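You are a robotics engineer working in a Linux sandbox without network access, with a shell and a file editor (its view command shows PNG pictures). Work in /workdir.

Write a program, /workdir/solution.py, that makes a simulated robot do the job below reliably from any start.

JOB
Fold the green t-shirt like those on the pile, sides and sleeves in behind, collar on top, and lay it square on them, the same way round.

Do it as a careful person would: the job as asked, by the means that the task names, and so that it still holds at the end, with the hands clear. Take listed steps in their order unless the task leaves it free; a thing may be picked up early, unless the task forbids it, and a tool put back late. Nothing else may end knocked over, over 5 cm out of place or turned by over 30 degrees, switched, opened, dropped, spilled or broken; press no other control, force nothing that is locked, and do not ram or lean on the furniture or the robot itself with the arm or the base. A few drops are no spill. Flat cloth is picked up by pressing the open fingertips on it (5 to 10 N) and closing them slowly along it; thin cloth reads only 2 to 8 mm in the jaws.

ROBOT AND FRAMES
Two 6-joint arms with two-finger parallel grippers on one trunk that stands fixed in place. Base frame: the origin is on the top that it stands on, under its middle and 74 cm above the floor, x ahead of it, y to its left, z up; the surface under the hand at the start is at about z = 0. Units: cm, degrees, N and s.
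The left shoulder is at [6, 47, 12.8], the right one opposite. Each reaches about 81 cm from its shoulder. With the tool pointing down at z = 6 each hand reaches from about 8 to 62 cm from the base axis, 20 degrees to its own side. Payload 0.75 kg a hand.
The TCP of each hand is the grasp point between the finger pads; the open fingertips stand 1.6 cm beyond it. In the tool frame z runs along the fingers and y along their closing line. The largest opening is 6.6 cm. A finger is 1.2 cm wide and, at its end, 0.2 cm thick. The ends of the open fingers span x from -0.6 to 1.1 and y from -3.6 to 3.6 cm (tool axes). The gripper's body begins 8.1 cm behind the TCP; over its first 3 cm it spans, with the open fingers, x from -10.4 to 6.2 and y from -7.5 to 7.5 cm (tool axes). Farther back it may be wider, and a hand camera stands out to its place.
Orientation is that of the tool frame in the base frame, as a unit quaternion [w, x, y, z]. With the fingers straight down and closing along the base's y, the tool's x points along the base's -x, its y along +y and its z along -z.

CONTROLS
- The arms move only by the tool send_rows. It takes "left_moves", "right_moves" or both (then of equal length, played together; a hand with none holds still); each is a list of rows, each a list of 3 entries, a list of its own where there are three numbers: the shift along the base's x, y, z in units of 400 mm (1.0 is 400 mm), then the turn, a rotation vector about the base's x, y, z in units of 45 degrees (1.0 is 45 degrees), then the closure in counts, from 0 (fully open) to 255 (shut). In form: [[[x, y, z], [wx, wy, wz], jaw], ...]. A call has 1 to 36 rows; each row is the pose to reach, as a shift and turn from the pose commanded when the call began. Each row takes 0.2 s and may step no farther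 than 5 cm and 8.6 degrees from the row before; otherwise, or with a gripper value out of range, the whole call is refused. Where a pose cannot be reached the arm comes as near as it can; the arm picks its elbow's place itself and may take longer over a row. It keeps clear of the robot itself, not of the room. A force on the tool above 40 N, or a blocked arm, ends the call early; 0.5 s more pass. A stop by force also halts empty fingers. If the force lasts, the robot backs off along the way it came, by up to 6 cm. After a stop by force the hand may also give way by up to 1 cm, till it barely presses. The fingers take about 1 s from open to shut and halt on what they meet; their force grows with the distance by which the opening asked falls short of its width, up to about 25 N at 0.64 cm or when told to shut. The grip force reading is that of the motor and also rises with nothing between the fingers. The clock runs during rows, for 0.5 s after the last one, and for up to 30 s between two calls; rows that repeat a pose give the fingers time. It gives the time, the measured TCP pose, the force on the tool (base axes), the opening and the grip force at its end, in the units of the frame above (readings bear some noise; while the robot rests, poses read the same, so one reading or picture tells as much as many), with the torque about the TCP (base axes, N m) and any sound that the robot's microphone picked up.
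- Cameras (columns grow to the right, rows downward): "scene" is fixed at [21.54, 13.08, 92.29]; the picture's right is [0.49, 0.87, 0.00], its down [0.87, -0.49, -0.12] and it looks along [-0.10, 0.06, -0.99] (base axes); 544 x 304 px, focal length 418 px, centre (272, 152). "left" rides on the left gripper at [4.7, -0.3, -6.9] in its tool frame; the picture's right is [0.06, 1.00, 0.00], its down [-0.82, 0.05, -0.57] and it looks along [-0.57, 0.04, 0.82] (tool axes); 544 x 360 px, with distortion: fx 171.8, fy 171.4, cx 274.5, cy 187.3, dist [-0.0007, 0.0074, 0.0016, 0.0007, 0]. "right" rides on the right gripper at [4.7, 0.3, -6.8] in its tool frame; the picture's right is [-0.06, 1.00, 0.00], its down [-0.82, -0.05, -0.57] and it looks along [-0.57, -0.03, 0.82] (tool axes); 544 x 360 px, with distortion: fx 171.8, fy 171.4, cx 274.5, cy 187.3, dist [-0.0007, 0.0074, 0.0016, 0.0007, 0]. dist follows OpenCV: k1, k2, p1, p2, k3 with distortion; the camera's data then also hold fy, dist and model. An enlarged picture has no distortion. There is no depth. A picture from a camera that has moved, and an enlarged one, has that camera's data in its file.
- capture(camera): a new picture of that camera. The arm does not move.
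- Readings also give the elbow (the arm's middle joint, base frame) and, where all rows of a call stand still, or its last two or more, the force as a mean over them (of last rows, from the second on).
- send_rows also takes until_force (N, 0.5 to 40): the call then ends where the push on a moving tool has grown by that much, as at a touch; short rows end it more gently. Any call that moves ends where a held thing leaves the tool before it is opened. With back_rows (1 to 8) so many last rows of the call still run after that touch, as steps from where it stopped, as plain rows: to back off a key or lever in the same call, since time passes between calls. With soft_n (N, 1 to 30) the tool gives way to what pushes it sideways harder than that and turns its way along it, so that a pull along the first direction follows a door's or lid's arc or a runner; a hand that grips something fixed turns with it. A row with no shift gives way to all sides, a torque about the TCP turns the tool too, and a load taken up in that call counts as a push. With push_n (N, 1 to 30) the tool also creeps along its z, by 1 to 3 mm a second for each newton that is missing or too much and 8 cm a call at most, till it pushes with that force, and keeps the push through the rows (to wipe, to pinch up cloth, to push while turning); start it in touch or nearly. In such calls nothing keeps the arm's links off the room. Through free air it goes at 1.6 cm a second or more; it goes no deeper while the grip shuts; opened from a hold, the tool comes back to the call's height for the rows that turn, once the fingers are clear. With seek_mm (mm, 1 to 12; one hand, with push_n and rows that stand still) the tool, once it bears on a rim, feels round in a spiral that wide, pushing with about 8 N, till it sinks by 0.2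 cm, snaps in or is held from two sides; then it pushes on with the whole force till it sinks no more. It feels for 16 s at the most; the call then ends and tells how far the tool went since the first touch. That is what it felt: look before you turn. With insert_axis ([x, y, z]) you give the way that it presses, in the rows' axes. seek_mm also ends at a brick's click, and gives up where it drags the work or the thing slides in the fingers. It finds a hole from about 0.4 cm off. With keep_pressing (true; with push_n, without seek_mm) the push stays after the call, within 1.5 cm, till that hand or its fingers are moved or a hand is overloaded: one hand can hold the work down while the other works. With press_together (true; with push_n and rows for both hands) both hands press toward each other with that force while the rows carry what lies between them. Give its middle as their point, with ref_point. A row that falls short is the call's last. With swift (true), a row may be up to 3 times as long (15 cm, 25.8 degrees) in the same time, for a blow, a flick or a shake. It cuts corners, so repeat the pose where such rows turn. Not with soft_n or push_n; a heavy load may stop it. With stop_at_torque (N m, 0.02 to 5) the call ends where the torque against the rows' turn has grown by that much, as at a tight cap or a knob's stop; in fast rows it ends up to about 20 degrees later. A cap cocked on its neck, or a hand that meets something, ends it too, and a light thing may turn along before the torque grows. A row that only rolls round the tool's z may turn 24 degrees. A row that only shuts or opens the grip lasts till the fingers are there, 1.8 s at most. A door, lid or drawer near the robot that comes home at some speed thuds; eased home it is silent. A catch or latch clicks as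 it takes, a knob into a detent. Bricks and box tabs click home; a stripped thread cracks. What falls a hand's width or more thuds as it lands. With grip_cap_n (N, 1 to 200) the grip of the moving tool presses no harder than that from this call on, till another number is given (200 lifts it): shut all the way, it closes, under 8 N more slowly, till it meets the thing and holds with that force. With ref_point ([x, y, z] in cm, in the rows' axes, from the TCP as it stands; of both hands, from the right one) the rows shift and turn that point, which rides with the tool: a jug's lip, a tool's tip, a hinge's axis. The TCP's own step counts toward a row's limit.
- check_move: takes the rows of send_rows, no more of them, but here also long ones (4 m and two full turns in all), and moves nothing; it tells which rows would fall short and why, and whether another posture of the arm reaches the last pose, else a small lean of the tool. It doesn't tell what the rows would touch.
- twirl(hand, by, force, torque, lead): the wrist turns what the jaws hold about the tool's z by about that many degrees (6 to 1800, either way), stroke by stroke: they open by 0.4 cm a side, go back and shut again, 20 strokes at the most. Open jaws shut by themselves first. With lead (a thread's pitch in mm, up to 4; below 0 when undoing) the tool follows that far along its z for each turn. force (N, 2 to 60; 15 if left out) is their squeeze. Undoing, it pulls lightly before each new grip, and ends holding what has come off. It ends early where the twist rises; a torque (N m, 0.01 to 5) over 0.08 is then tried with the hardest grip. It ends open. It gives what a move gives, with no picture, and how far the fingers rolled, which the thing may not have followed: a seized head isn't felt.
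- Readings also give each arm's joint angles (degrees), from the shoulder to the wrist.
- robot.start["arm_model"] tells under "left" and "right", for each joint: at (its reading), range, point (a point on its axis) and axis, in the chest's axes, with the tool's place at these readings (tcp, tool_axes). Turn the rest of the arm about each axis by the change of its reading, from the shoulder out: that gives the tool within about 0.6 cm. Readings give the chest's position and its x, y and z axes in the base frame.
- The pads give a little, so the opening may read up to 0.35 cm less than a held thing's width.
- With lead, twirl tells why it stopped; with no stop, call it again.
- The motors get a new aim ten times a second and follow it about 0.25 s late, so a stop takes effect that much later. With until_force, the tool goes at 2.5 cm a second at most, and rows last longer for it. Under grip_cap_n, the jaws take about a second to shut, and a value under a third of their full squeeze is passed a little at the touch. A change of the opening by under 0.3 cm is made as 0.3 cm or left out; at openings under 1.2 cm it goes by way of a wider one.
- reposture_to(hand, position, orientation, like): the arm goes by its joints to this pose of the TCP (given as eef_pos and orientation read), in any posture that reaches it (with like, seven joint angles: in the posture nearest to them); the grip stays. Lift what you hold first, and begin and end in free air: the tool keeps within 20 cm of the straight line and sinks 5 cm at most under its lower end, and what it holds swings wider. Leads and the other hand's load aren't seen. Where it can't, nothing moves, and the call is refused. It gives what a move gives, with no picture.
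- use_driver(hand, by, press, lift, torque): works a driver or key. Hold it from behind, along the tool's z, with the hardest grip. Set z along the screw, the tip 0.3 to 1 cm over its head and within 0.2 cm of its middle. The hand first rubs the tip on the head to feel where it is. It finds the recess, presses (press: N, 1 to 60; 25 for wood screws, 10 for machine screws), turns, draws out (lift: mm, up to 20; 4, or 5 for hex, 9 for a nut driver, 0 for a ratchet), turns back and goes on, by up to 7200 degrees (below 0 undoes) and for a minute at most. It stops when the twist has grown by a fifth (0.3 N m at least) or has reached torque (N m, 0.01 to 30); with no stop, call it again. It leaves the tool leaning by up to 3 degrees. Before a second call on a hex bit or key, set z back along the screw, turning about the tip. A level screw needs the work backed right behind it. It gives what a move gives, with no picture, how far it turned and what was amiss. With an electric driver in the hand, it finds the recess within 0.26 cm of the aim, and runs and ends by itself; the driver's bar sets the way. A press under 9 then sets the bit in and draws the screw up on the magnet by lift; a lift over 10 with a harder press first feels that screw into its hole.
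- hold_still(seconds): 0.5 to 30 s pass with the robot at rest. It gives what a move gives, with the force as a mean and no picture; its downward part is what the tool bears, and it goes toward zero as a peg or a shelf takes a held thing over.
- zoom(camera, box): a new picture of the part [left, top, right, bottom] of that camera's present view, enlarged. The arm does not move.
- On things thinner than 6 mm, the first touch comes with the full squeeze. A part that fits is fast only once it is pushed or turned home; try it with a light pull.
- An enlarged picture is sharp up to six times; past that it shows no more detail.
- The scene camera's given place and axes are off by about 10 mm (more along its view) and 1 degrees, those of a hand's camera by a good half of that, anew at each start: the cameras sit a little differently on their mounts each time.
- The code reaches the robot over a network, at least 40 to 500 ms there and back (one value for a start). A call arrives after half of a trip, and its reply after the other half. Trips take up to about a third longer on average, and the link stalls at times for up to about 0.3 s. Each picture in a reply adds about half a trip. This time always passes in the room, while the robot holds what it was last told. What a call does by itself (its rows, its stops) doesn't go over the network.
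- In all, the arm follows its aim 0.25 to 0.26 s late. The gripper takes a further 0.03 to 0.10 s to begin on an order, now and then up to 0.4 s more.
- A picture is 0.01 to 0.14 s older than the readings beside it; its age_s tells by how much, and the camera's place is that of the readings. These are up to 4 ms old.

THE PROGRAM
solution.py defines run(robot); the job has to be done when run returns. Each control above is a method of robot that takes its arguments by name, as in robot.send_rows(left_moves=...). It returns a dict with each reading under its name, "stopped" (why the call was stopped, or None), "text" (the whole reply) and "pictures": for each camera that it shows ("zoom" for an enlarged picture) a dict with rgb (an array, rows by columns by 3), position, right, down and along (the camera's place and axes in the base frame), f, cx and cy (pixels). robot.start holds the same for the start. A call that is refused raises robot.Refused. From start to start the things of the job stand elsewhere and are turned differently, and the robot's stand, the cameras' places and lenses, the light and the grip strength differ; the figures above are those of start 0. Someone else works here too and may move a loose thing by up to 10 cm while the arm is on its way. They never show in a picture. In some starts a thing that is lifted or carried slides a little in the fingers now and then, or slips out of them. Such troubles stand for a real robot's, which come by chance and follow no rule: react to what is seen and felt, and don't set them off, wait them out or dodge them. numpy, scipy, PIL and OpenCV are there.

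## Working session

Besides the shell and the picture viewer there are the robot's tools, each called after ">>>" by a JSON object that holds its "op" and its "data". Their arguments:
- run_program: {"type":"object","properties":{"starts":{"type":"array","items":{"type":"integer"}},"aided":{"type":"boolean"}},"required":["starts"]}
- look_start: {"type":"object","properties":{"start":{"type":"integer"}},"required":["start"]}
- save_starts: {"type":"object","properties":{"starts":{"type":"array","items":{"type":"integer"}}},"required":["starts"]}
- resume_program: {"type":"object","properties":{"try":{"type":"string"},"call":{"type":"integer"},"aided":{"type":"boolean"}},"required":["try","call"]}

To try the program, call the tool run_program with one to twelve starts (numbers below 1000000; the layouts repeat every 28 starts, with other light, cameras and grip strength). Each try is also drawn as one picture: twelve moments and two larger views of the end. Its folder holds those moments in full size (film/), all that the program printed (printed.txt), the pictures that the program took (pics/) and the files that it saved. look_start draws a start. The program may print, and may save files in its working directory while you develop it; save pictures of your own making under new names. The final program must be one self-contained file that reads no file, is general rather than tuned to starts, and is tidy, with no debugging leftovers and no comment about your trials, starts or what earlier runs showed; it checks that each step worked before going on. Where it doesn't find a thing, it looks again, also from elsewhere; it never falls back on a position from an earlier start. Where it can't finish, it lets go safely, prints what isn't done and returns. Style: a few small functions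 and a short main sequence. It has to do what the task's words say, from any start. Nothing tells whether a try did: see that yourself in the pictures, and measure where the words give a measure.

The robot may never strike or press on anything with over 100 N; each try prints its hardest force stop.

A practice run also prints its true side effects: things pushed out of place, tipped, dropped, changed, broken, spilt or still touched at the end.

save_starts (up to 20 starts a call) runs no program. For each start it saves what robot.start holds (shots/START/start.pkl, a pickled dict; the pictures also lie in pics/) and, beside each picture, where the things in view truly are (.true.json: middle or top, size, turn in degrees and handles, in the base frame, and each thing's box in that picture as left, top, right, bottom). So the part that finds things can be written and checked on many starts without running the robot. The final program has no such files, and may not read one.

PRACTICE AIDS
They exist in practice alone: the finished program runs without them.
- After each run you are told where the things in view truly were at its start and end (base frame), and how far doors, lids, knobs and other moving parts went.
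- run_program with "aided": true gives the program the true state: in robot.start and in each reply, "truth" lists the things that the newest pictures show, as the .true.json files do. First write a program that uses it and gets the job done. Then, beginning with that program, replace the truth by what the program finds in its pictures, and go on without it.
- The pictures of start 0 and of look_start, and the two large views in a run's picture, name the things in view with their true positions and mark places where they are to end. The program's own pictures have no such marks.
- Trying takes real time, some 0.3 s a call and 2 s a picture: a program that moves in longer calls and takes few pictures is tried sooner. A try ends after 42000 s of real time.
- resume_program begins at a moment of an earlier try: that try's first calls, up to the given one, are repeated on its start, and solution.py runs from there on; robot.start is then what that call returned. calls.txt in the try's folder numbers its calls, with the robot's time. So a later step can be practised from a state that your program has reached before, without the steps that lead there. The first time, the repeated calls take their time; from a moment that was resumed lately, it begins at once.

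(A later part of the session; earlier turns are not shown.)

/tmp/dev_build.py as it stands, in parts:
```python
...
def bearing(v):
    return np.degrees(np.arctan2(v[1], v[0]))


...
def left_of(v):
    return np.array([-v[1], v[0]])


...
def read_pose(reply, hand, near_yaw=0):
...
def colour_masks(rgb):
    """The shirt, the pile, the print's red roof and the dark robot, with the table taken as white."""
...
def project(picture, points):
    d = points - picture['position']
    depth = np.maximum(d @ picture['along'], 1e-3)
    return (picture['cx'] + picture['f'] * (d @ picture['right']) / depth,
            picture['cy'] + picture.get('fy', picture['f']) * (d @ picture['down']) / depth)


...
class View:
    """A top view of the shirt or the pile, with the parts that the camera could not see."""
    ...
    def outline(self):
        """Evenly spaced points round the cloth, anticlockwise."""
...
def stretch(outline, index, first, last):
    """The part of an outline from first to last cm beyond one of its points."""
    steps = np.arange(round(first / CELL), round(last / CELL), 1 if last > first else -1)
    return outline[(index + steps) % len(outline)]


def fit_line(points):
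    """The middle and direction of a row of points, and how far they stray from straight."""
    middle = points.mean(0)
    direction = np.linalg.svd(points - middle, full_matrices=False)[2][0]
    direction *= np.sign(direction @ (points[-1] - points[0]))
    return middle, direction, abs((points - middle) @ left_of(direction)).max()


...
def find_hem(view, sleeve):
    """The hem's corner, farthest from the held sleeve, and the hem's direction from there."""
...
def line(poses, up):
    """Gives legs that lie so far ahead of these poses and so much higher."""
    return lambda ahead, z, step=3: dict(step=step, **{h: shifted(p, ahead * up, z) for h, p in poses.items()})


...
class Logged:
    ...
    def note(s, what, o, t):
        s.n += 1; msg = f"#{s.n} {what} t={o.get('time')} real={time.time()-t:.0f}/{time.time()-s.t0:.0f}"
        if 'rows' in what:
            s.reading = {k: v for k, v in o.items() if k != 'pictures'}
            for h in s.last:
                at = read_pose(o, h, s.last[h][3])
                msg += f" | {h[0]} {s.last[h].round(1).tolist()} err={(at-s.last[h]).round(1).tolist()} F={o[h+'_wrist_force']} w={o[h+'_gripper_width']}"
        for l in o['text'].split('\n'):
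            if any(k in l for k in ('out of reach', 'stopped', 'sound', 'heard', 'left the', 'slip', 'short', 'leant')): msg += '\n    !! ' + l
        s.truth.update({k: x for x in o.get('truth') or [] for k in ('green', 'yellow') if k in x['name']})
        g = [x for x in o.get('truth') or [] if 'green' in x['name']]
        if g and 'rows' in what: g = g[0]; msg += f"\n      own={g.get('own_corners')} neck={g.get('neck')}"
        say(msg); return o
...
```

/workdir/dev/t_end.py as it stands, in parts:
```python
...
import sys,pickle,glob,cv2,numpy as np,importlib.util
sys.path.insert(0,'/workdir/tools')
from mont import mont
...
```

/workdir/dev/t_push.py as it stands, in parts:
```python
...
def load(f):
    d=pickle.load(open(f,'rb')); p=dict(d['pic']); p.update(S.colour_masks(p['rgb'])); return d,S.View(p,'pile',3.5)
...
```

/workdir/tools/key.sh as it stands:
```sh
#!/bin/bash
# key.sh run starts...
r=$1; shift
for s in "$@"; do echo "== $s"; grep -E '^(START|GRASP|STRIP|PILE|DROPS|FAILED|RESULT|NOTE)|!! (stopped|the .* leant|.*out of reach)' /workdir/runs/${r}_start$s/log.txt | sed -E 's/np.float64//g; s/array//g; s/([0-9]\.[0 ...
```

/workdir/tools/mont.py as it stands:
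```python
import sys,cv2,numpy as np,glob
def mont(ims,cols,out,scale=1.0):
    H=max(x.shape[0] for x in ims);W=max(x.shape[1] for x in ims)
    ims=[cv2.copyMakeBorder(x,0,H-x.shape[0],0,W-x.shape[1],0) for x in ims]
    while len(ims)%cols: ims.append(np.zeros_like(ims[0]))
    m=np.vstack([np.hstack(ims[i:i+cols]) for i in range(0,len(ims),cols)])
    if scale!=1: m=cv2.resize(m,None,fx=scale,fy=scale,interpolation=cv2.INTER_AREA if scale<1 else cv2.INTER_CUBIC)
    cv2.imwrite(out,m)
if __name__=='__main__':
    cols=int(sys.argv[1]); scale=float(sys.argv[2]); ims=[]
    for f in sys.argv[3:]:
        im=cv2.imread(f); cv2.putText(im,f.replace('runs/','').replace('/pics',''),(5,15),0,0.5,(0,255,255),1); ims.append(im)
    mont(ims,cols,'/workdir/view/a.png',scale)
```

```bash
cd /workdir; for s in 31 63; do echo == $s; grep -E '^#|!!|^DROPS|FAILED' runs/019_start$s/log.txt | grep -v " cap " | tail -n 12 | sed -E 's/real=[0-9\/]+//; s/layonpile.//; s/, /,/g' | cut -c1-300; cat runs/019_start$s/printed.txt | tail -n 3; done; cat dev/t_width.py; python3 dev/t_width.py runs/019_start*
```

```text
== 31
#81 carry rows=1 t=132.3  | l [26.9,-19.0,13.1,-101.1,-6.9,-42.0] err=[-0.1,0.2,0.5,-0.3,-0.1,-0.6] F=[-2.7,4.3,-2.4] w=0.72 | r [27.1,-30.6,13.1,80.9,-22.0,-0.3] err=[-0.0,0.0,0.1,0.1,0.4,0.1] F=[3.5,3.2,0.4] w=0.55
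#83 carry rows=3 t=134.4  | l [18.9,-19.1,13.1,-101.3,-8.4,-37.6] err=[0.0,-0.3,0.8,-0.1,-0.4,1.2] F=[3.3,-12.7,1.2] w=0.72 | r [19.1,-30.7,13.1,80.7,-22.9,-0.0] err=[0.1,-0.1,-0.1,-0.3,0.2,-0.3] F=[1.9,2.7,0.5] w=0.55
#85 carry rows=3 t=135.8  | l [10.2,-19.2,13.1,-101.3,-8.4,-37.6] err=[0.1,0.1,0.2,-0.0,0.7,0.2] F=[2.3,-11.8,-0.8] w=0.72 | r [10.4,-30.9,13.1,80.7,-22.9,0.0] err=[-0.1,-0.1,0.1,0.0,0.6,-0.1] F=[2.3,2.4,1.6] w=0.55
#87 carry rows=3 t=137.8  | l [5.7,-19.3,6.6,-101.3,-8.4,-37.6] err=[0.7,0.1,0.4,0.1,0.9,-2.0] F=[0.5,-1.7,2.9] w=0.75 | r [5.9,-30.9,6.6,80.7,-22.9,-0.0] err=[0.3,0.1,-0.1,-0.2,0.5,1.0] F=[1.0,0.1,3.7] w=0.55
#89 carry rows=4 t=139.4  | l [2.8,-19.3,5.9,-100.0,-11.7,-38.7] err=[1.2,-0.0,0.4,0.6,0.7,-1.2] F=[2.9,6.3,6.2] w=0.75 | r [3.3,-31.0,5.8,81.8,-25.4,0.4] err=[0.3,0.3,-0.0,-0.1,0.8,0.8] F=[6.2,-2.5,19.2] w=0.58
#90 carry rows=1 t=140.2  | l [2.0,-19.4,5.6,-100.2,-13.7,-36.7] err=[1.2,-0.3,0.6,0.8,0.8,-1.2] F=[3.6,6.1,8.9] w=0.75 | r [2.6,-31.0,5.6,81.6,-28.0,1.2] err=[0.2,0.5,0.2,-0.3,0.5,1.4] F=[9.0,0.0,22.7] w=0.55
#91 carry rows=1 t=141.1  | l [2.0,-19.4,5.6,-100.3,-13.2,-35.3] err=[0.7,-0.2,0.5,0.8,0.3,-1.3] F=[4.0,6.1,9.8] w=0.75 | r [2.6,-31.0,5.6,81.5,-28.6,0.8] err=[-0.3,0.5,0.2,-0.6,-0.7,1.3] F=[4.3,3.0,26.2] w=0.55
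#93 release rows=1 t=142.2  | l [2.4,-19.5,5.9,-99.8,-13.0,-36.1] err=[-2.2,-0.1,0.4,-2.2,-1.5,-0.0] F=[-1.6,-0.1,3.0] w=3.02 | r [2.5,-30.7,5.7,81.2,-29.0,1.6] err=[-1.9,0.1,0.7,0.5,-3.6,-0.3] F=[-4.7,-4.9,16.4] w=2.87
    !! stopped in row 1 (right hand): the force on the tool passed its limit at 42 N (the readings are from after the stop); the commanded pose is now the measured one
#94 release rows=2 t=143.3  | l [3.2,-17.2,13.9,-99.8,-13.0,-36.1] err=[-1.9,-0.3,-1.0,-1.5,-1.1,1.1] F=[-0.8,-3.7,-2.2] w=3.04 | r [4.4,-30.8,13.7,81.2,-29.0,1.6] err=[-1.4,0.1,0.0,0.6,-3.0,-0.6] F=[-0.3,0.2,-2.4] w=3.04
#95 rows=12 t=146.3  | l [30.0,14.0,26.0,-60.0,0.0,0.0] err=[-0.2,-0.5,1.4,-0.8,-0.1,-0.9] F=[3.4,-5.2,2.2] w=3.04 | r [36.0,-38.0,24.0,40.0,0.0,0.0] err=[-0.9,0.2,0.0,0.9,-1.2,0.6] F=[-3.3,-0.2,-1.8] w=3.04
#96 park rows=10 t=149.4  | l [30.0,52.0,22.0,-50.0,0.0,0.0] err=[-0.5,0.2,1.4,-0.2,0.5,-1.3] F=[-0.4,-0.6,1.8] w=6.61 | r [40.0,-47.0,18.0,0.0,0.0,0.0] err=[-0.1,0.2,0.5,0.6,0.3,0.0] F=[-0.3,0.7,1.3] w=6.61
== 63
#118 carry rows=4 t=215.6  | l [29.3,-24.8,16.7,-126.3,-3.3,-65.3] err=[-0.1,-0.3,2.5,-0.1,-0.2,-0.0] F=[-4.6,5.8,-1.5] w=0.66 | r [24.4,-36.0,16.7,55.9,-20.1,9.0] err=[-0.1,-0.1,-0.1,-0.1,-0.0,0.1] F=[3.7,4.5,1.2] w=0.63
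#119 carry rows=2 t=216.6  | l [29.4,-24.8,16.8,-126.1,-3.1,-65.4] err=[0.2,-0.1,-2.4,0.5,0.0,1.3] F=[4.8,-10.6,-0.8] w=0.66 | r [24.4,-36.0,16.8,55.9,-20.1,9.0] err=[-0.2,-0.2,-0.4,-0.2,-0.2,-0.3] F=[1.7,1.9,-2.6] w=0.63
#121 carry rows=4 t=219.1  | l [24.6,-22.6,13.7,-126.0,-12.2,-51.9] err=[0.4,0.1,0.5,0.6,0.4,-0.0] F=[2.4,-6.8,-1.1] w=0.66 | r [19.5,-33.9,14.2,55.8,-20.1,8.9] err=[0.4,-0.2,0.2,-0.1,0.3,-0.3] F=[4.4,2.3,1.2] w=0.63
#122 carry rows=2 t=220.1  | l [22.1,-21.5,13.1,-126.1,-17.1,-46.9] err=[0.3,0.1,0.2,0.2,0.4,-0.2] F=[-0.8,-1.6,-2.3] w=0.63 | r [17.1,-32.7,13.1,55.9,-20.1,9.0] err=[0.0,-0.1,0.1,0.3,-0.2,-0.2] F=[3.2,2.1,0.6] w=0.63
#124 carry rows=4 t=221.7  | l [13.9,-17.8,13.1,-126.1,-23.7,-30.8] err=[0.5,-0.1,-0.2,0.1,0.3,-0.3] F=[1.7,-8.2,-0.9] w=0.63 | r [8.9,-29.1,13.1,55.9,-20.1,9.0] err=[-0.2,-0.2,0.1,0.1,0.6,-0.1] F=[2.3,3.1,0.5] w=0.63
#126 carry rows=3 t=223.5  | l [9.8,-16.0,6.6,-126.2,-23.9,-29.6] err=[-0.0,0.3,0.2,-0.0,0.2,-0.1] F=[2.2,-7.9,-2.3] w=0.63 | r [4.8,-27.2,6.6,55.8,-20.2,9.1] err=[0.0,0.0,-0.3,-0.1,0.7,0.4] F=[2.2,-0.2,3.0] w=0.63
#128 carry rows=4 t=225.2  | l [6.5,-14.5,5.6,-124.3,-22.9,-30.4] err=[0.3,0.2,0.4,-0.3,0.4,-0.6] F=[3.3,-7.2,-0.6] w=0.63 | r [1.8,-25.9,5.6,57.7,-20.5,8.4] err=[0.3,0.1,-0.1,-0.9,0.1,0.5] F=[3.1,-6.3,13.6] w=0.63
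#129 carry rows=1 t=226.0  | l [6.5,-14.5,5.6,-124.3,-22.9,-30.4] err=[0.1,0.1,0.4,0.2,0.2,-0.6] F=[0.1,3.1,-0.5] w=0.63 | r [1.8,-25.9,5.6,57.7,-20.5,8.4] err=[0.1,0.1,-0.1,-0.5,0.1,0.3] F=[4.8,-3.9,10.8] w=0.63
#131 release rows=1 t=228.1  | l [6.5,-14.4,5.9,-124.1,-22.8,-30.7] err=[-0.4,0.1,0.4,-0.2,-0.3,0.0] F=[1.5,-1.3,0.9] w=3.04 | r [1.8,-25.8,5.6,57.4,-20.4,8.6] err=[-0.3,0.3,0.4,0.1,-0.7,0.8] F=[-3.4,1.5,6.6] w=2.9
#132 release rows=2 t=229.1  | l [8.0,-12.4,13.9,-124.1,-22.8,-30.7] err=[-0.5,-0.2,-0.6,0.1,-0.4,0.8] F=[0.5,-1.3,-2.7] w=3.04 | r [3.2,-26.4,13.6,57.4,-20.4,8.6] err=[-0.4,-0.3,-0.6,0.5,-0.6,-1.1] F=[-0.7,0.8,-2.3] w=3.04
#133 rows=15 t=232.8  | l [30.0,14.0,26.0,-60.0,0.0,0.0] err=[0.1,-0.6,1.1,-1.5,0.8,0.0] F=[2.7,-5.3,2.0] w=3.04 | r [36.0,-38.0,24.0,40.0,0.0,0.0] err=[-0.5,0.3,-0.2,0.4,-1.4,0.1] F=[-2.3,-0.3,-1.7] w=3.04
#134 park rows=10 t=235.8  | l [30.0,52.0,22.0,-50.0,0.0,0.0] err=[-0.5,0.1,1.6,-0.2,0.9,-0.7] F=[0.2,-1.2,1.1] w=6.6 | r [40.0,-47.0,18.0,0.0,0.0,0.0] err=[0.0,-0.0,0.5,0.7,0.5,-0.3] F=[0.0,-0.6,0.8] w=6.6
import sys,pickle,glob,cv2,numpy as np,importlib.util
spec=importlib.util.spec_from_file_location('s','/tmp/dev_build.py'); S=importlib.util.module_from_spec(spec); spec.loader.exec_module(S)
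for r in sys.argv[1:]:
    fs=[f for f in sorted(glob.glob(r+'/*survey_scene.pkl')) if any(k in f for k in('layonpile','takestrip')) ]
    if not fs: continue
    d=pickle.load(open(fs[0],'rb')); p=dict(d['pic']); p.update(S.colour_masks(p['rgb']))
    v=S.View(p,'shirt',1)
    try: o=S.find_folded(v)
    except S.Failed as e: print(r,e); continue
    house,up=S.find_print(v); c=S.GRID[v.patch]-o.middle; a,b=c@o.up,c@S.left_of(o.up)
    e=[(b[abs(a-s)<.5].max()+.12,b[abs(a-s)<.5].min()-.12) for s in (o.length/2-5,o.length/2-12,0,-o.length/2+8,-o.length/2+2.5)]
    out=v.outline()-o.middle; oa,ob=out@o.up,out@S.left_of(o.up); hb=(house-o.middle)@S.left_of(o.up)
    pts=[ob[m][np.argmax(oa[m]-0.3*abs(abs(ob[m]-hb)-5.7))] for m in ((ob>hb+2)&(ob<hb+9),(ob<hb-2)&(ob>hb-9))]
    print(r[5:].ljust(12),'len',round(o.length,1),'widths',[round(x-y,1) for x,y in e],'neck pts',np.round(pts,1),'neck off',round(np.mean(pts)-np.mean(e[0]),1),'A,B side',round(e[0][0]-np.mean(pts),1),round(np.mean(pts)-e[0][1],1),'house',round(hb,1),round((house-o.middle)@o.up-o.length/2,1),'turn',round(S.wrap(S.bearing(up)-S.bearing(o.up))),'out',round(o.sticks_out,1))
019_start30  len 48.6 widths [np.float64(19.7), np.float64(19.4), np.float64(19.0), np.float64(18.7), np.float64(18.9)] neck pts [ 5.5 -5.7] neck off 0.4 A,B side 9.5 10.2 house -0.3 -17.6 turn 3 out 1.1
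019_start31  len 47.4 widths [np.float64(18.1), np.float64(18.9), np.float64(18.6), np.float64(18.4), np.float64(17.6)] neck pts [ 5.9 -5. ] neck off 0.5 A,B side 8.5 9.6 house 0.3 -17.0 turn 1 out 0.5
019_start33  len 46.7 widths [np.float64(19.0), np.float64(19.2), np.float64(19.2), np.float64(18.7), np.float64(19.2)] neck pts [ 5.9 -5. ] neck off 0.6 A,B side 8.9 10.1 house -0.5 -16.8 turn 4 out 1.0
019_start34  len 47.0 widths [np.float64(18.6), np.float64(18.9), np.float64(19.4), np.float64(19.3), np.float64(18.9)] neck pts [ 5.4 -5.5] neck off 0.4 A,B side 8.9 9.7 house -0.3 -16.8 turn 3 out 0.5
019_start37  len 46.5 widths [np.float64(19.1), np.float64(19.2), np.float64(19.0), np.float64(18.7), np.float64(18.2)] neck pts [ 5.6 -5.2] neck off 0.6 A,B side 8.9 10.2 house 0.5 -16.6 turn 0 out 0.5
019_start38  len 48.1 widths [np.float64(18.4), np.float64(18.8), np.float64(19.0), np.float64(18.4), np.float64(18.2)] neck pts [ 6.  -5.4] neck off 0.4 A,B side 8.8 9.6 house 0.4 -17.5 turn 2 out 0.5
019_start40  len 46.9 widths [np.float64(18.8), np.float64(19.2), np.float64(19.0), np.float64(17.5), np.float64(16.6)] neck pts [ 5.6 -5.4] neck off 0.4 A,B side 9.0 9.8 house -0.4 -16.7 turn 2 out 0.6
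019_start41  len 47.5 widths [np.float64(18.2), np.float64(18.9), np.float64(19.6), np.float64(19.1), np.float64(18.1)] neck pts [ 5.8 -5.2] neck off 0.9 A,B side 8.2 9.9 house 0.4 -16.7 turn 3 out 0.6
019_start42  len 46.5 widths [np.float64(18.9), np.float64(19.3), np.float64(19.1), np.float64(18.8), np.float64(18.6)] neck pts [ 5.1 -5.9] neck off 0.0 A,B side 9.4 9.5 house -1.3 -16.6 turn 3 out 0.7
019_start49  len 47.3 widths [np.float64(18.7), np.float64(18.7), np.float64(18.7), np.float64(18.9), np.float64(19.1)] neck pts [ 5.3 -6.1] neck off 0.1 A,B side 9.3 9.4 house -0.3 -17.0 turn 0 out 1.2
019_start50  len 47.8 widths [np.float64(17.6), np.float64(18.2), np.float64(19.0), np.float64(19.3), np.float64(19.0)] neck pts [ 5.4 -5.5] neck off 0.6 A,B side 8.2 9.4 house -0.4 -16.9 turn 2 out 1.2
019_start63  len 47.6 widths [np.float64(19.0), np.float64(18.7), np.float64(18.7), np.float64(17.9), np.float64(17.4)] neck pts [ 5.1 -5.9] neck off 0.1 A,B side 9.3 9.6 house -0.2 -16.9 turn 2 out 0.8
```

View /workdir/runs/019_start31/film.png

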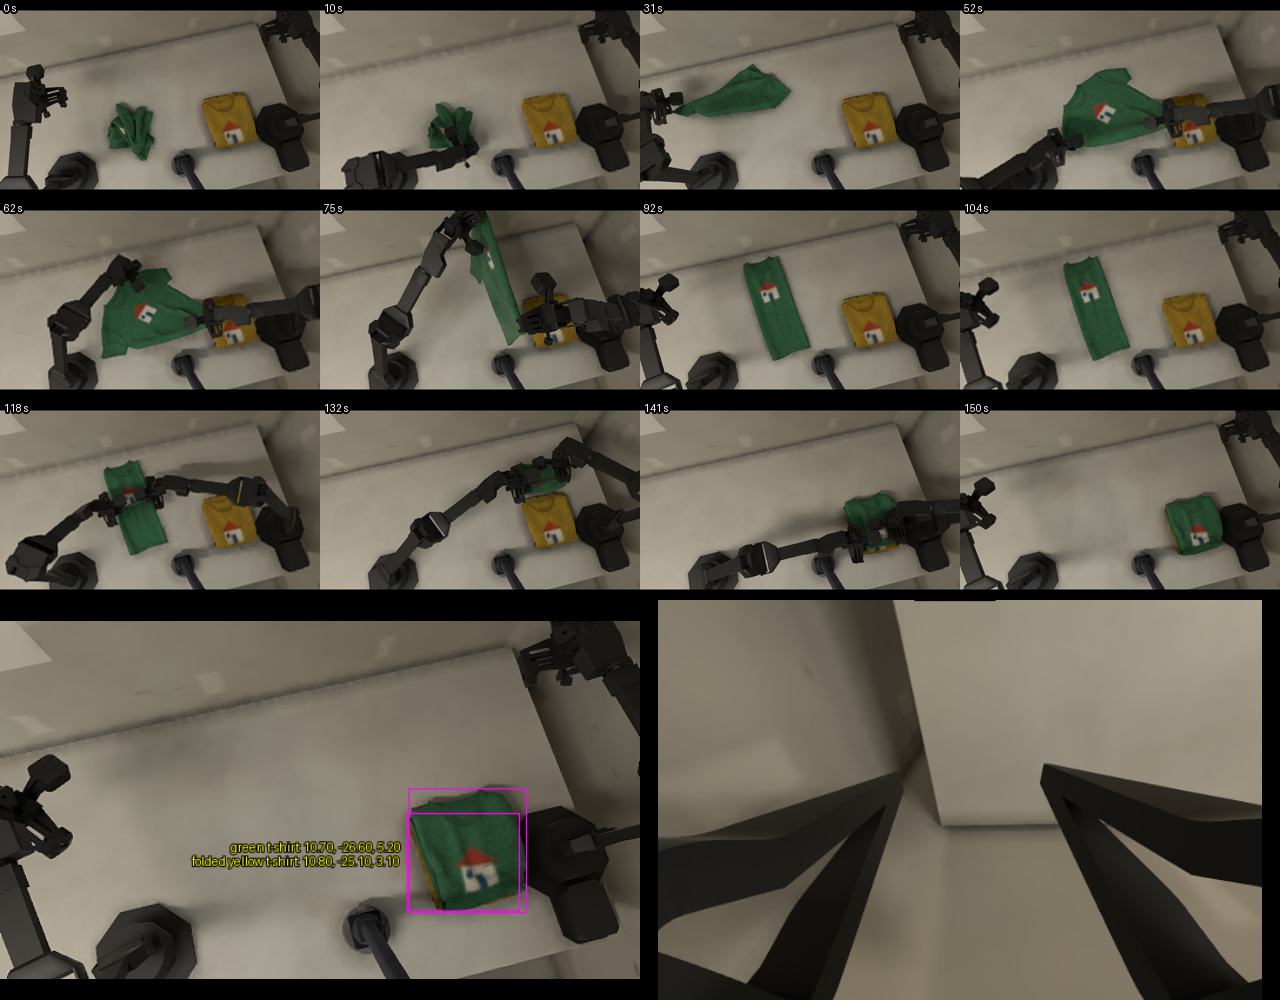

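```bash
cd /workdir; for r in $(ls runs/01[89]_start*/*placed* | xargs -n1 dirname); do echo -n "$r: "; grep -E 'carry rows' $r/log.txt | tail -n 1 | python3 -c "
import sys,re
l=sys.stdin.read(); print([ (float(a.split(',')[2])+float(e.split(',')[2])).__round__(1) for a,e in re.findall(r'[lr] \[([^]]*)\] err=\[([^]]*)\]',l)], re.findall(r'F=\[[^,]*,[^,]*,([^]]*)\]',l))"; done; python3 - <<'EOF'
import sys,pickle,glob,cv2,numpy as np,importlib.util
sys.path.insert(0,'/workdir/tools')
from mont import mont
spec=importlib.util.spec_from_file_location('s','/tmp/dev_build.py'); S=importlib.util.module_from_spec(spec); spec.loader.exec_module(S)
ims=[]
for s in (31,63):
    im=cv2.imread(sorted(glob.glob(f'runs/019_start{s}/film/*'))[-1]); print(sorted(glob.glob(f'runs/019_start{s}/film/*'))[-3:],im.shape)
for s in (31,30,34,41,37,49):
    f=glob.glob(f'runs/019_start{s}/*_end_scene.pkl')[0]; d=pickle.load(open(f,'rb')); p=d['pic']; K=12
    g=[x for x in d['truth'] if 'green' in x['name']][0]
    a,b=np.mgrid[28:-8:36*K*1j,-22:-62:40*K*1j]
    u,w=S.project(p,np.dstack([a,b,np.full(a.shape,4.)])); im=cv2.remap(np.ascontiguousarray(p['rgb'][...,::-1]),u.astype(np.float32),w.astype(np.float32),cv2.INTER_CUBIC)
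    im=np.clip(255*(im/np.percentile(p['rgb'],90))**.55,0,255).astype(np.uint8)
    px=lambda q:(int((-22-q[1])*K),int((28-q[0])*K))
    cv2.circle(im,px((6,-47)),int(9.5*K),(0,0,255),1)
    for q in g['corners']: cv2.circle(im,px(q),3,(255,0,0),-1)
    cv2.putText(im,str(s),(4,14),0,.5,(0,0,255),1); ims.append(im)
mont(ims,3,'view/a.png')
EOF
```

```text
runs/018_start0: [6.1, 5.4] [' -0.3', ' 6.6']
runs/018_start10: [5.7, 5.5] [' 9.0', ' 5.7']
runs/018_start11: [6.0, 5.3] [' 5.0', ' 5.9']
runs/018_start14: [5.4, 5.6] [' 0.8', ' 1.5']
runs/018_start27: [5.7, 5.3] [' 4.4', ' 5.1']
runs/018_start36: [6.0, 5.3] [' 2.8', ' 5.6']
runs/018_start7: [6.2, 5.4] [' -0.7', ' 12.1']
runs/018_start9: [5.3, 5.5] [' 3.3', ' 1.4']
runs/019_start30: [5.2, 5.8] [' 4.4', ' 2.1']
runs/019_start31: [6.1, 5.8] [' 9.8', ' 26.2']
runs/019_start33: [6.3, 5.7] [' 8.1', ' 3.0']
runs/019_start34: [6.2, 5.3] [' 3.9', ' -0.2']
runs/019_start37: [5.4, 5.2] [' 1.1', ' 0.8']
runs/019_start38: [6.0, 5.5] [' 0.9', ' 5.5']
runs/019_start40: [5.8, 5.3] [' 3.7', ' 1.8']
runs/019_start41: [5.5, 5.4] [' 0.6', ' -0.5']
runs/019_start42: [6.1, 5.4] [' 1.3', ' 2.9']
runs/019_start49: [5.8, 5.9] [' -0.1', ' 5.2']
runs/019_start50: [4.2, 5.8] [' -0.9', ' -0.7']
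runs/019_start63: [6.0, 5.5] [' -0.5', ' 10.8']
['runs/019_start31/film/09_132s.png', 'runs/019_start31/film/10_141s.png', 'runs/019_start31/film/11_150s.png'] (400, 640, 3)
['runs/019_start63/film/09_206s.png', 'runs/019_start63/film/10_222s.png', 'runs/019_start63/film/11_236s.png'] (400, 640, 3)
```

View /workdir/view/a.png

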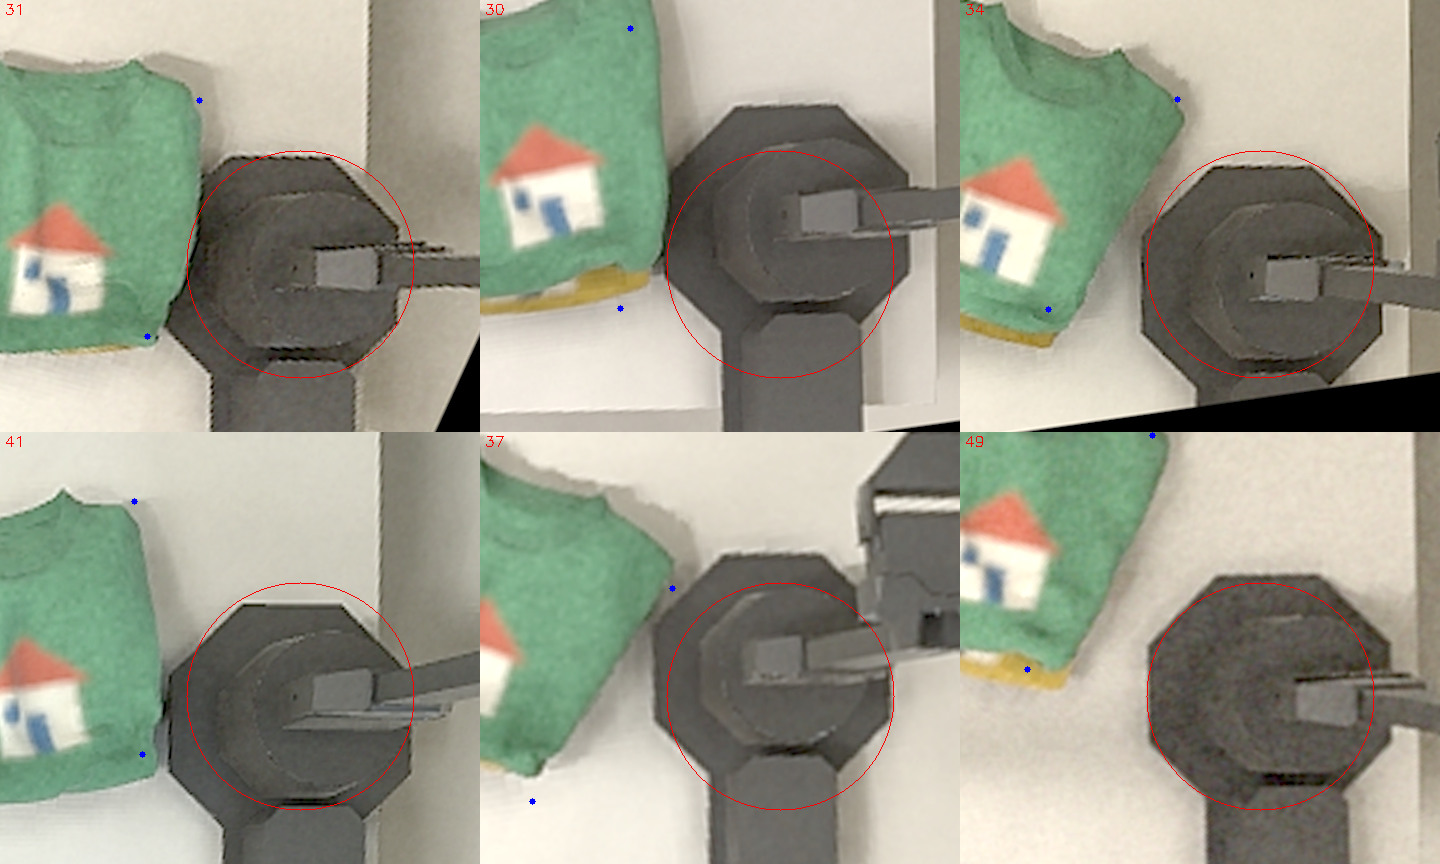

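View /workdir/runs/019_start63/film.png

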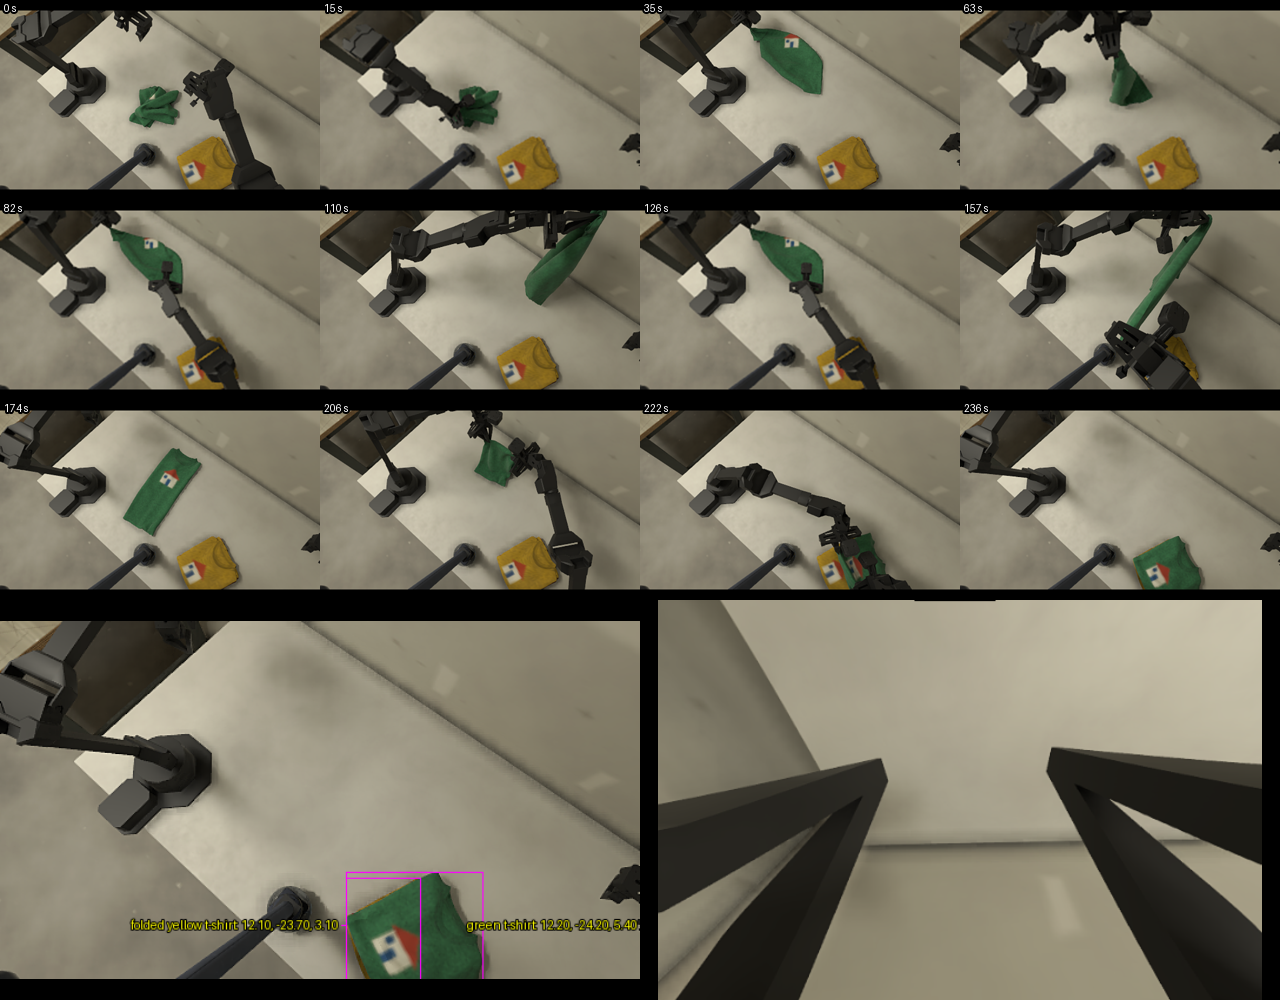

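```bash
cd /workdir; cat > dev/t_err.py <<'EOF'
import sys,re
for r in sys.argv[1:]:
    out=[[],[],[]]
    for l in open(r+'/log.txt'):
        if 'carry rows' in l:
            m=re.findall(r'[lr] \[([^]]*)\] err=\[([^]]*)\]',l)
            out[0].append(f"{re.search(r'rows=(\d+)',l)[1]}:{float(m[0][0].split(',')[2]):4.1f}")
            for k in (0,1): out[k+1].append(f"{float(m[k][1].split(',')[2]):6.1f}")
    print(r); [print('  ',' '.join(o)) for o in out]
EOF
python3 dev/t_err.py runs/019_start{34,40,41,50,37,33}; tools/key.sh 019 49 63 38 41 50 37 | grep -E "^(==|GRASP|NOTE [a-oq-z])" | cut -c1-150; cat runs/019_start*/printed.txt
```

```text
runs/019_start34
   4: 9.1 4:15.3 1:16.8 4:16.3 2:14.1 4:14.1 4:13.9 4:13.7 4:13.6 2:13.5 4:13.1 1:13.1 4:13.1 3: 6.6 4: 5.6 1: 5.6
     -0.1   -0.5   -0.3    1.1    0.2   -1.0   -0.3   -0.0    0.8   -0.4    0.7    0.0   -0.0    0.2    0.7    0.6
     -0.1    0.7    1.0   -1.6    0.6    0.1   -0.1   -0.1    0.0   -0.1    0.1    0.0    0.0   -0.4   -0.3   -0.3
runs/019_start40
   4: 8.6 4:14.8 1:16.3 4:16.8 3:13.6 4:13.8 4:13.6 3:13.5 4:13.1 4:13.1 3: 6.6 4: 6.0 1: 5.6 2: 5.6
     -0.0   -1.0   -0.1    0.8    0.5   -1.1    0.0    0.0    0.5   -0.9    1.2    0.1    0.2    0.2
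     -0.2    2.3   -1.4   -0.1   -0.1    0.1   -0.5   -0.8    0.6    0.2    0.4   -0.4   -0.3   -0.3
runs/019_start41
   4: 8.5 4:14.7 1:16.3 4:16.8 3:13.5 4:13.7 4:13.6 4:13.5 4:15.6 3:15.6 4: 6.6 4: 5.9 1: 5.6 3: 5.6
      0.2   -0.6   -0.3    0.9    0.3   -0.9   -0.2    0.3    0.6    0.2    0.1   -0.3   -0.2   -0.1
     -0.5    2.1   -1.1   -0.2   -0.1   -0.0   -0.1   -0.1   -0.1    0.0   -0.4   -0.1    0.0   -0.2
runs/019_start50
   4: 8.2 4:14.4 2:16.0 4:16.5 3:13.2 4:13.4 4:13.4 4:13.5 2:13.5 4:15.6 3:15.6 4: 6.6 4: 6.0 4: 5.6 5: 5.6
     -0.2   -0.7   -0.2    1.1    0.2   -1.1   -0.3    0.1    0.2    0.7    0.3   -0.0   -0.6   -0.1   -1.4
     -0.6    2.1   -2.0    0.6    0.1    0.0   -0.1    0.1   -0.2    0.1   -0.0    0.1   -0.4    0.1    0.2
runs/019_start37
   4: 8.7 4:14.9 1:16.4 4:17.9 3:13.7 4:13.9 4:13.7 4:13.6 4:13.5 4:15.6 3:15.6 4: 6.6 4: 5.6 2: 5.6
     -0.2   -0.6   -0.2    1.2    0.4   -1.1   -0.2    0.0    0.3    0.5    0.1   -0.1   -0.2   -0.2
     -0.1    2.3   -1.3   -0.5    0.1    0.3    0.1   -0.1   -0.1   -0.1    0.0   -0.2   -0.2   -0.4
runs/019_start33
   4: 9.2 4:15.4 1:17.0 4:16.5 3:14.2 4:14.0 4:13.7 2:13.5 4:13.1 3:13.1 3: 6.6 4: 5.9 1: 5.6 3: 5.6
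     -0.1   -0.6   -0.1    1.0    0.2   -1.1   -0.4    0.1    0.3   -0.1    0.9    0.6    0.7    0.7
     -0.4    2.2   -1.3   -0.1    0.1   -0.1   -0.2   -0.2    0.2    0.0   -0.4   -0.1    0.3    0.1
== 49
GRASP {'left': ([9.7, 20.2, 0.0, -5.7, 0.0, 0.0], [0.1, -0.0, 0.1], 0.36)}
GRASP {'right': ([35.0, 14.9, 0.6, 34.5, 29.7, 20.4], [-0.2, 0.6, 0.1], 0.6)}
GRASP {'right': ([33.5, 14.8, 0.6, 34.0, 26.5, 17.9], [-0.2, 0.7, 0.2], 0.43)}
NOTE span 39.9
GRASP {'left': ([41.3, 14.1, 0.0, -153.5, 0.0, 0.0], [0.1, -0.1, 0.1], 0.38)}
GRASP {'left': ([27.5, 20.3, 0.5, -83.2, 3.3, -27.8], [0.1, -0.2, 0.0], 0.6), 'right': ([29.0, 9.1, 0.5, 96.8, -3.3, 27.8], [-0.1, 0.3, 0.6], 0.58)}
NOTE steer 0.54
== 63
GRASP {'left': ([9.4, 15.0, 0.0, -20.1, 0.0, 0.0], [-0.2, -0.3, 0.1], 0.43)}
GRASP {'right': ([31.9, 13.4, 0.5, 29.8, 24.3, 13.9], [0.4, -0.1, 0.0], 0.59)}
GRASP {'right': ([32.2, 13.3, 0.4, 33.1, 20.1, 13.1], [-0.1, 0.2, 0.2], 0.69)}
GRASP {'right': ([32.3, 13.2, 0.4, 37.1, 19.1, 14.5], [0.1, 0.4, 0.1], 0.36)}
NOTE span 40.3
GRASP {'left': ([42.1, 14.7, 0.0, -156.0, 0.0, 0.0], [0.3, -0.2, 0.1], 0.33)}
GRASP {'left': ([28.4, 21.3, 0.5, -83.5, 3.2, -27.8], [0.3, -0.2, 0.1], 0.73), 'right': ([30.0, 8.3, 0.5, 96.5, -3.2, 27.8], [0.0, 0.4, 0.5], 0.66)}
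NOTE steer -0.69
== 38
GRASP {'left': ([11.3, 11.2, 0.0, 9.9, 0.0, 0.0], [0.1, -0.3, 0.4], 0.44)}
GRASP {'right': ([34.5, 12.9, 0.5, 38.4, 21.9, 17.4], [-0.1, 0.4, 0.2], 0.67)}
GRASP {'right': ([35.5, 12.2, 0.4, 41.5, 18.0, 15.9], [-0.1, 0.5, 0.2], 0.41)}
NOTE span 40.8
GRASP {'left': ([42.0, 14.7, 0.0, -155.6, 0.0, 0.0], [0.3, -0.1, 0.2], 0.41)}
GRASP {'left': ([28.4, 23.6, 0.5, -82.6, 3.6, -27.8], [0.2, -0.2, 0.1], 0.67), 'right': ([31.4, 11.8, 0.5, 97.4, -3.6, 27.8], [-0.1, 0.3, 0.5], 0.7)}
NOTE steer -2.38
== 41
GRASP {'left': ([6.5, 14.2, 0.0, 13.3, 0.0, 0.0], [0.0, -0.2, -0.1], 0.38)}
GRASP {'right': ([34.9, 13.7, 0.5, 40.4, 21.3, 18.2], [0.2, 0.1, -0.1], 0.64)}
GRASP {'right': ([34.3, 13.5, 0.5, 40.8, 21.2, 18.3], [0.2, 0.2, -0.1], 0.31)}
NOTE span 40.6
GRASP {'left': ([41.3, 15.5, 0.0, -154.5, 0.0, 0.0], [0.3, -0.0, 0.1], 0.41)}
GRASP {'left': ([28.7, 21.6, 0.5, -84.2, 2.8, -27.9], [-0.0, -0.2, -0.1], 0.64), 'right': ([30.8, 8.3, 0.5, 95.8, -2.8, 27.9], [0.2, 0.3, -0.3], 0.63)
NOTE steer -0.13
== 50
GRASP {'left': ([6.5, 15.2, 0.0, -2.1, 0.0, 0.0], [0.0, -0.2, -0.4], 0.41)}
GRASP {'right': ([31.8, 15.7, 0.6, 32.1, 30.5, 19.1], [0.2, 0.3, -0.1], 0.62)}
GRASP {'right': ([34.6, 14.2, 0.6, 38.6, 25.0, 20.0], [0.2, 0.1, -0.2], 0.38)}
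NOTE span 39.9
GRASP {'left': ([40.4, 15.2, 0.0, -154.3, 0.0, 0.0], [0.3, -0.0, -0.1], 0.24)}
GRASP {'left': ([26.7, 21.3, 0.5, -82.9, 3.5, -27.8], [0.2, -0.2, -0.4], 0.43), 'right': ([30.4, 9.5, 0.5, 97.1, -3.5, 27.8], [0.3, 0.2, -0.4], 0.74)}
GRASP {'left': ([26.1, 21.3, 0.5, -83.2, 3.3, -27.8], [0.4, -0.3, -0.4], 0.67), 'right': ([29.9, 9.4, 0.5, 96.8, -3.3, 27.8], [0.2, 0.3, -0.5], 0.58)}
NOTE steer -3.3
== 37
GRASP {'left': ([4.1, 15.3, 0.0, -21.0, 0.0, 0.0], [-0.1, -0.3, 0.1], 0.42)}
GRASP {'right': ([31.5, 15.3, 0.6, 34.2, 26.5, 18.0], [-0.1, 0.6, 0.5], 0.63)}
GRASP {'right': ([32.4, 15.1, 0.6, 34.4, 26.4, 18.1], [-0.2, 0.7, 0.5], 0.61)}
GRASP {'right': ([31.9, 15.2, 0.6, 37.3, 25.5, 19.4], [0.1, 0.3, 0.5], 0.46)}
NOTE span 39.7
GRASP {'left': ([41.6, 13.9, 0.0, -151.6, 0.0, 0.0], [0.1, -0.1, 0.1], 0.34)}
GRASP {'left': ([28.5, 20.1, 0.5, -81.0, 4.4, -27.7], [0.0, -0.3, 0.1], 0.65), 'right': ([30.7, 7.7, 0.5, 99.0, -4.4, 27.7], [0.4, 0.2, 0.1], 0.84)}
NOTE steer -0.97
```

```bash
cd /workdir; cat > dev/t_hem2.py <<'EOF'
"""hem surveys with the pinch spot, the thickness that followed and the true corners"""
import sys,pickle,glob,cv2,re,numpy as np,importlib.util,os
sys.path.insert(0,'/workdir/tools')
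from mont import mont
spec=importlib.util.spec_from_file_location('s','/tmp/dev_build.py'); S=importlib.util.module_from_spec(spec); spec.loader.exec_module(S)
def thing(d,n): return ([x for x in d['truth'] or [] if n in x['name']] or [None])[0]
ims=[];K=7;X0,X1,Y0,Y1=22,56,-2,40
for r in sys.argv[3:]:
    L=open(r+'/log.txt').read().split('\n')
    for f in sorted(glob.glob(r+'/*takehem.survey_*.pkl')):
        d=pickle.load(open(f,'rb')); p=dict(d['pic']); p.update(S.colour_masks(p['rgb'])); g=thing(d,'green')
        i=[k for k,l in enumerate(L) if l.startswith(f"#{d['n']} ")][0]
        nxt=next(l for l in L[i+1:]+['NOTE end'] if l.startswith(('GRASP','NOTE')))
        w=nxt.split(',')[-1].strip(' )}') if nxt.startswith('GRASP') else nxt[5:25]
        a,b=np.mgrid[X1:X0:int((X1-X0)*K)*1j,Y1:Y0:int((Y1-Y0)*K)*1j]
        u,v=S.project(p,np.dstack([a,b,np.full(a.shape,.5)])); im=cv2.remap(np.ascontiguousarray(p['rgb'][...,::-1]),u.astype(np.float32),v.astype(np.float32),cv2.INTER_CUBIC)
        im=np.clip(im*(190/np.percentile(p['rgb'],90))*1.5,0,255).astype(np.uint8)
        px=lambda q:(int((Y1-q[1])*K),int((X1-q[0])*K))
        try:
            c,al=S.find_hem(S.View(p),S.read_pose(d['reading'],'left')[:2]); sp=c+S.HEM_FLAP*al-1.7*S.left_of(al)
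            cv2.line(im,px(sp-2.2*al),px(sp+2.2*al),(255,255,255),2)
            oc=np.array(g['own_corners']); off=c-oc[1,:2]
            for q,col in zip(oc,[(255,0,0),(255,255,0),(0,255,255),(255,0,255)]): cv2.circle(im,px(q[:2]+off),3,col,-1)
            o=S.View(p).outline(); k=np.argmin(np.linalg.norm(o-c,axis=1)); e=S.stretch(o,k,0,-25)-c; dev=abs(e@S.left_of(al)); straight=(e@al)[np.argmax(dev>1.2)]
            print(r[5:],w,'hemA rel',np.round([(oc[0,:2]-oc[1,:2])@al,(oc[0,:2]-oc[1,:2])@S.left_of(al),oc[0,2]],1),'straight',straight.round(1),'bearing',round(S.bearing(al)),'corner',c.round(1))
        except Exception as e: print(r[5:],w,e)
        cv2.putText(im,r.split('runs/')[-1].replace('_start','/')+' '+w,(4,14),0,.5,(0,0,255),1); ims.append(im)
mont(ims,int(sys.argv[2]),sys.argv[1])
EOF
python3 dev/t_hem2.py view/a.png 6 runs/019_start*
```

```text
019_start30 0.41 hemA rel [ 11.2 -16.9   1.7] straight 14.2 bearing 130 corner [41.7  5.6]
019_start31 0.41 hemA rel [ 13.  -19.7   0.6] straight 12.0 bearing 126 corner [35.6  4.9]
019_start33 0.36 hemA rel [ 14.7 -17.5   0.6] straight 12.9 bearing 135 corner [40.   2.9]
019_start34 0.54 hemA rel [ 15.3 -17.6   1.3] straight 10.5 bearing 122 corner [32.7  3.8]
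019_start37 0.63 hemA rel [ 12.7 -17.    0.6] straight 11.2 bearing 124 corner [36.5  5.2]
019_start37 0.61 hemA rel [ 11.8 -16.4   1.5] straight 12.4 bearing 124 corner [37.5  5. ]
019_start37 0.46 hemA rel [ 10.8 -19.    1.7] straight 12.0 bearing 127 corner [37.5  5.2]
019_start38 0.67 hemA rel [ 13.4 -17.4   2. ] straight 12.9 bearing 128 corner [38.9  6.7]
019_start38 0.41 hemA rel [ 14.5 -17.2   2.1] straight 14.6 bearing 131 corner [40.2  6.1]
019_start40 0.4 hemA rel [ 14.7 -15.9   2.1] straight 11.4 bearing 123 corner [36.9  4.1]
019_start41 0.64 hemA rel [ 14.4 -16.6   2.1] straight 10.7 bearing 130 corner [37.1  5.2]
019_start41 0.31 hemA rel [ 14.1 -15.5   2.1] straight 11.9 bearing 131 corner [36.6  5.1]
019_start42 0.34 hemA rel [ 20.6 -15.2   0.8] straight 11.1 bearing 120 corner [33.8  6.6]
019_start49 0.6 hemA rel [ 15.8 -15.7   2. ] straight 13.1 bearing 124 corner [36.5  4.4]
019_start49 0.43 hemA rel [ 13.8 -13.5   0.8] straight 14.6 bearing 124 corner [35.1  4.2]
019_start50 0.62 hemA rel [ 10.8 -18.9   2.6] straight 10.2 bearing 122 corner [32.1  6.7]
019_start50 0.38 hemA rel [ 13.5 -17.2   1.8] straight 10.9 bearing 129 corner [35.9  5.6]
019_start63 0.59 hemA rel [ 16.7 -18.8   0.9] straight 9.9 bearing 120 corner [34.3  4.3]
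019_start63 0.69 hemA rel [ 14.  -15.3   2.2] straight 11.5 bearing 123 corner [35.1  3.9]
019_start63 0.36 hemA rel [ 13.  -16.8   2.2] straight 11.7 bearing 127 corner [35.9  4.1]
```

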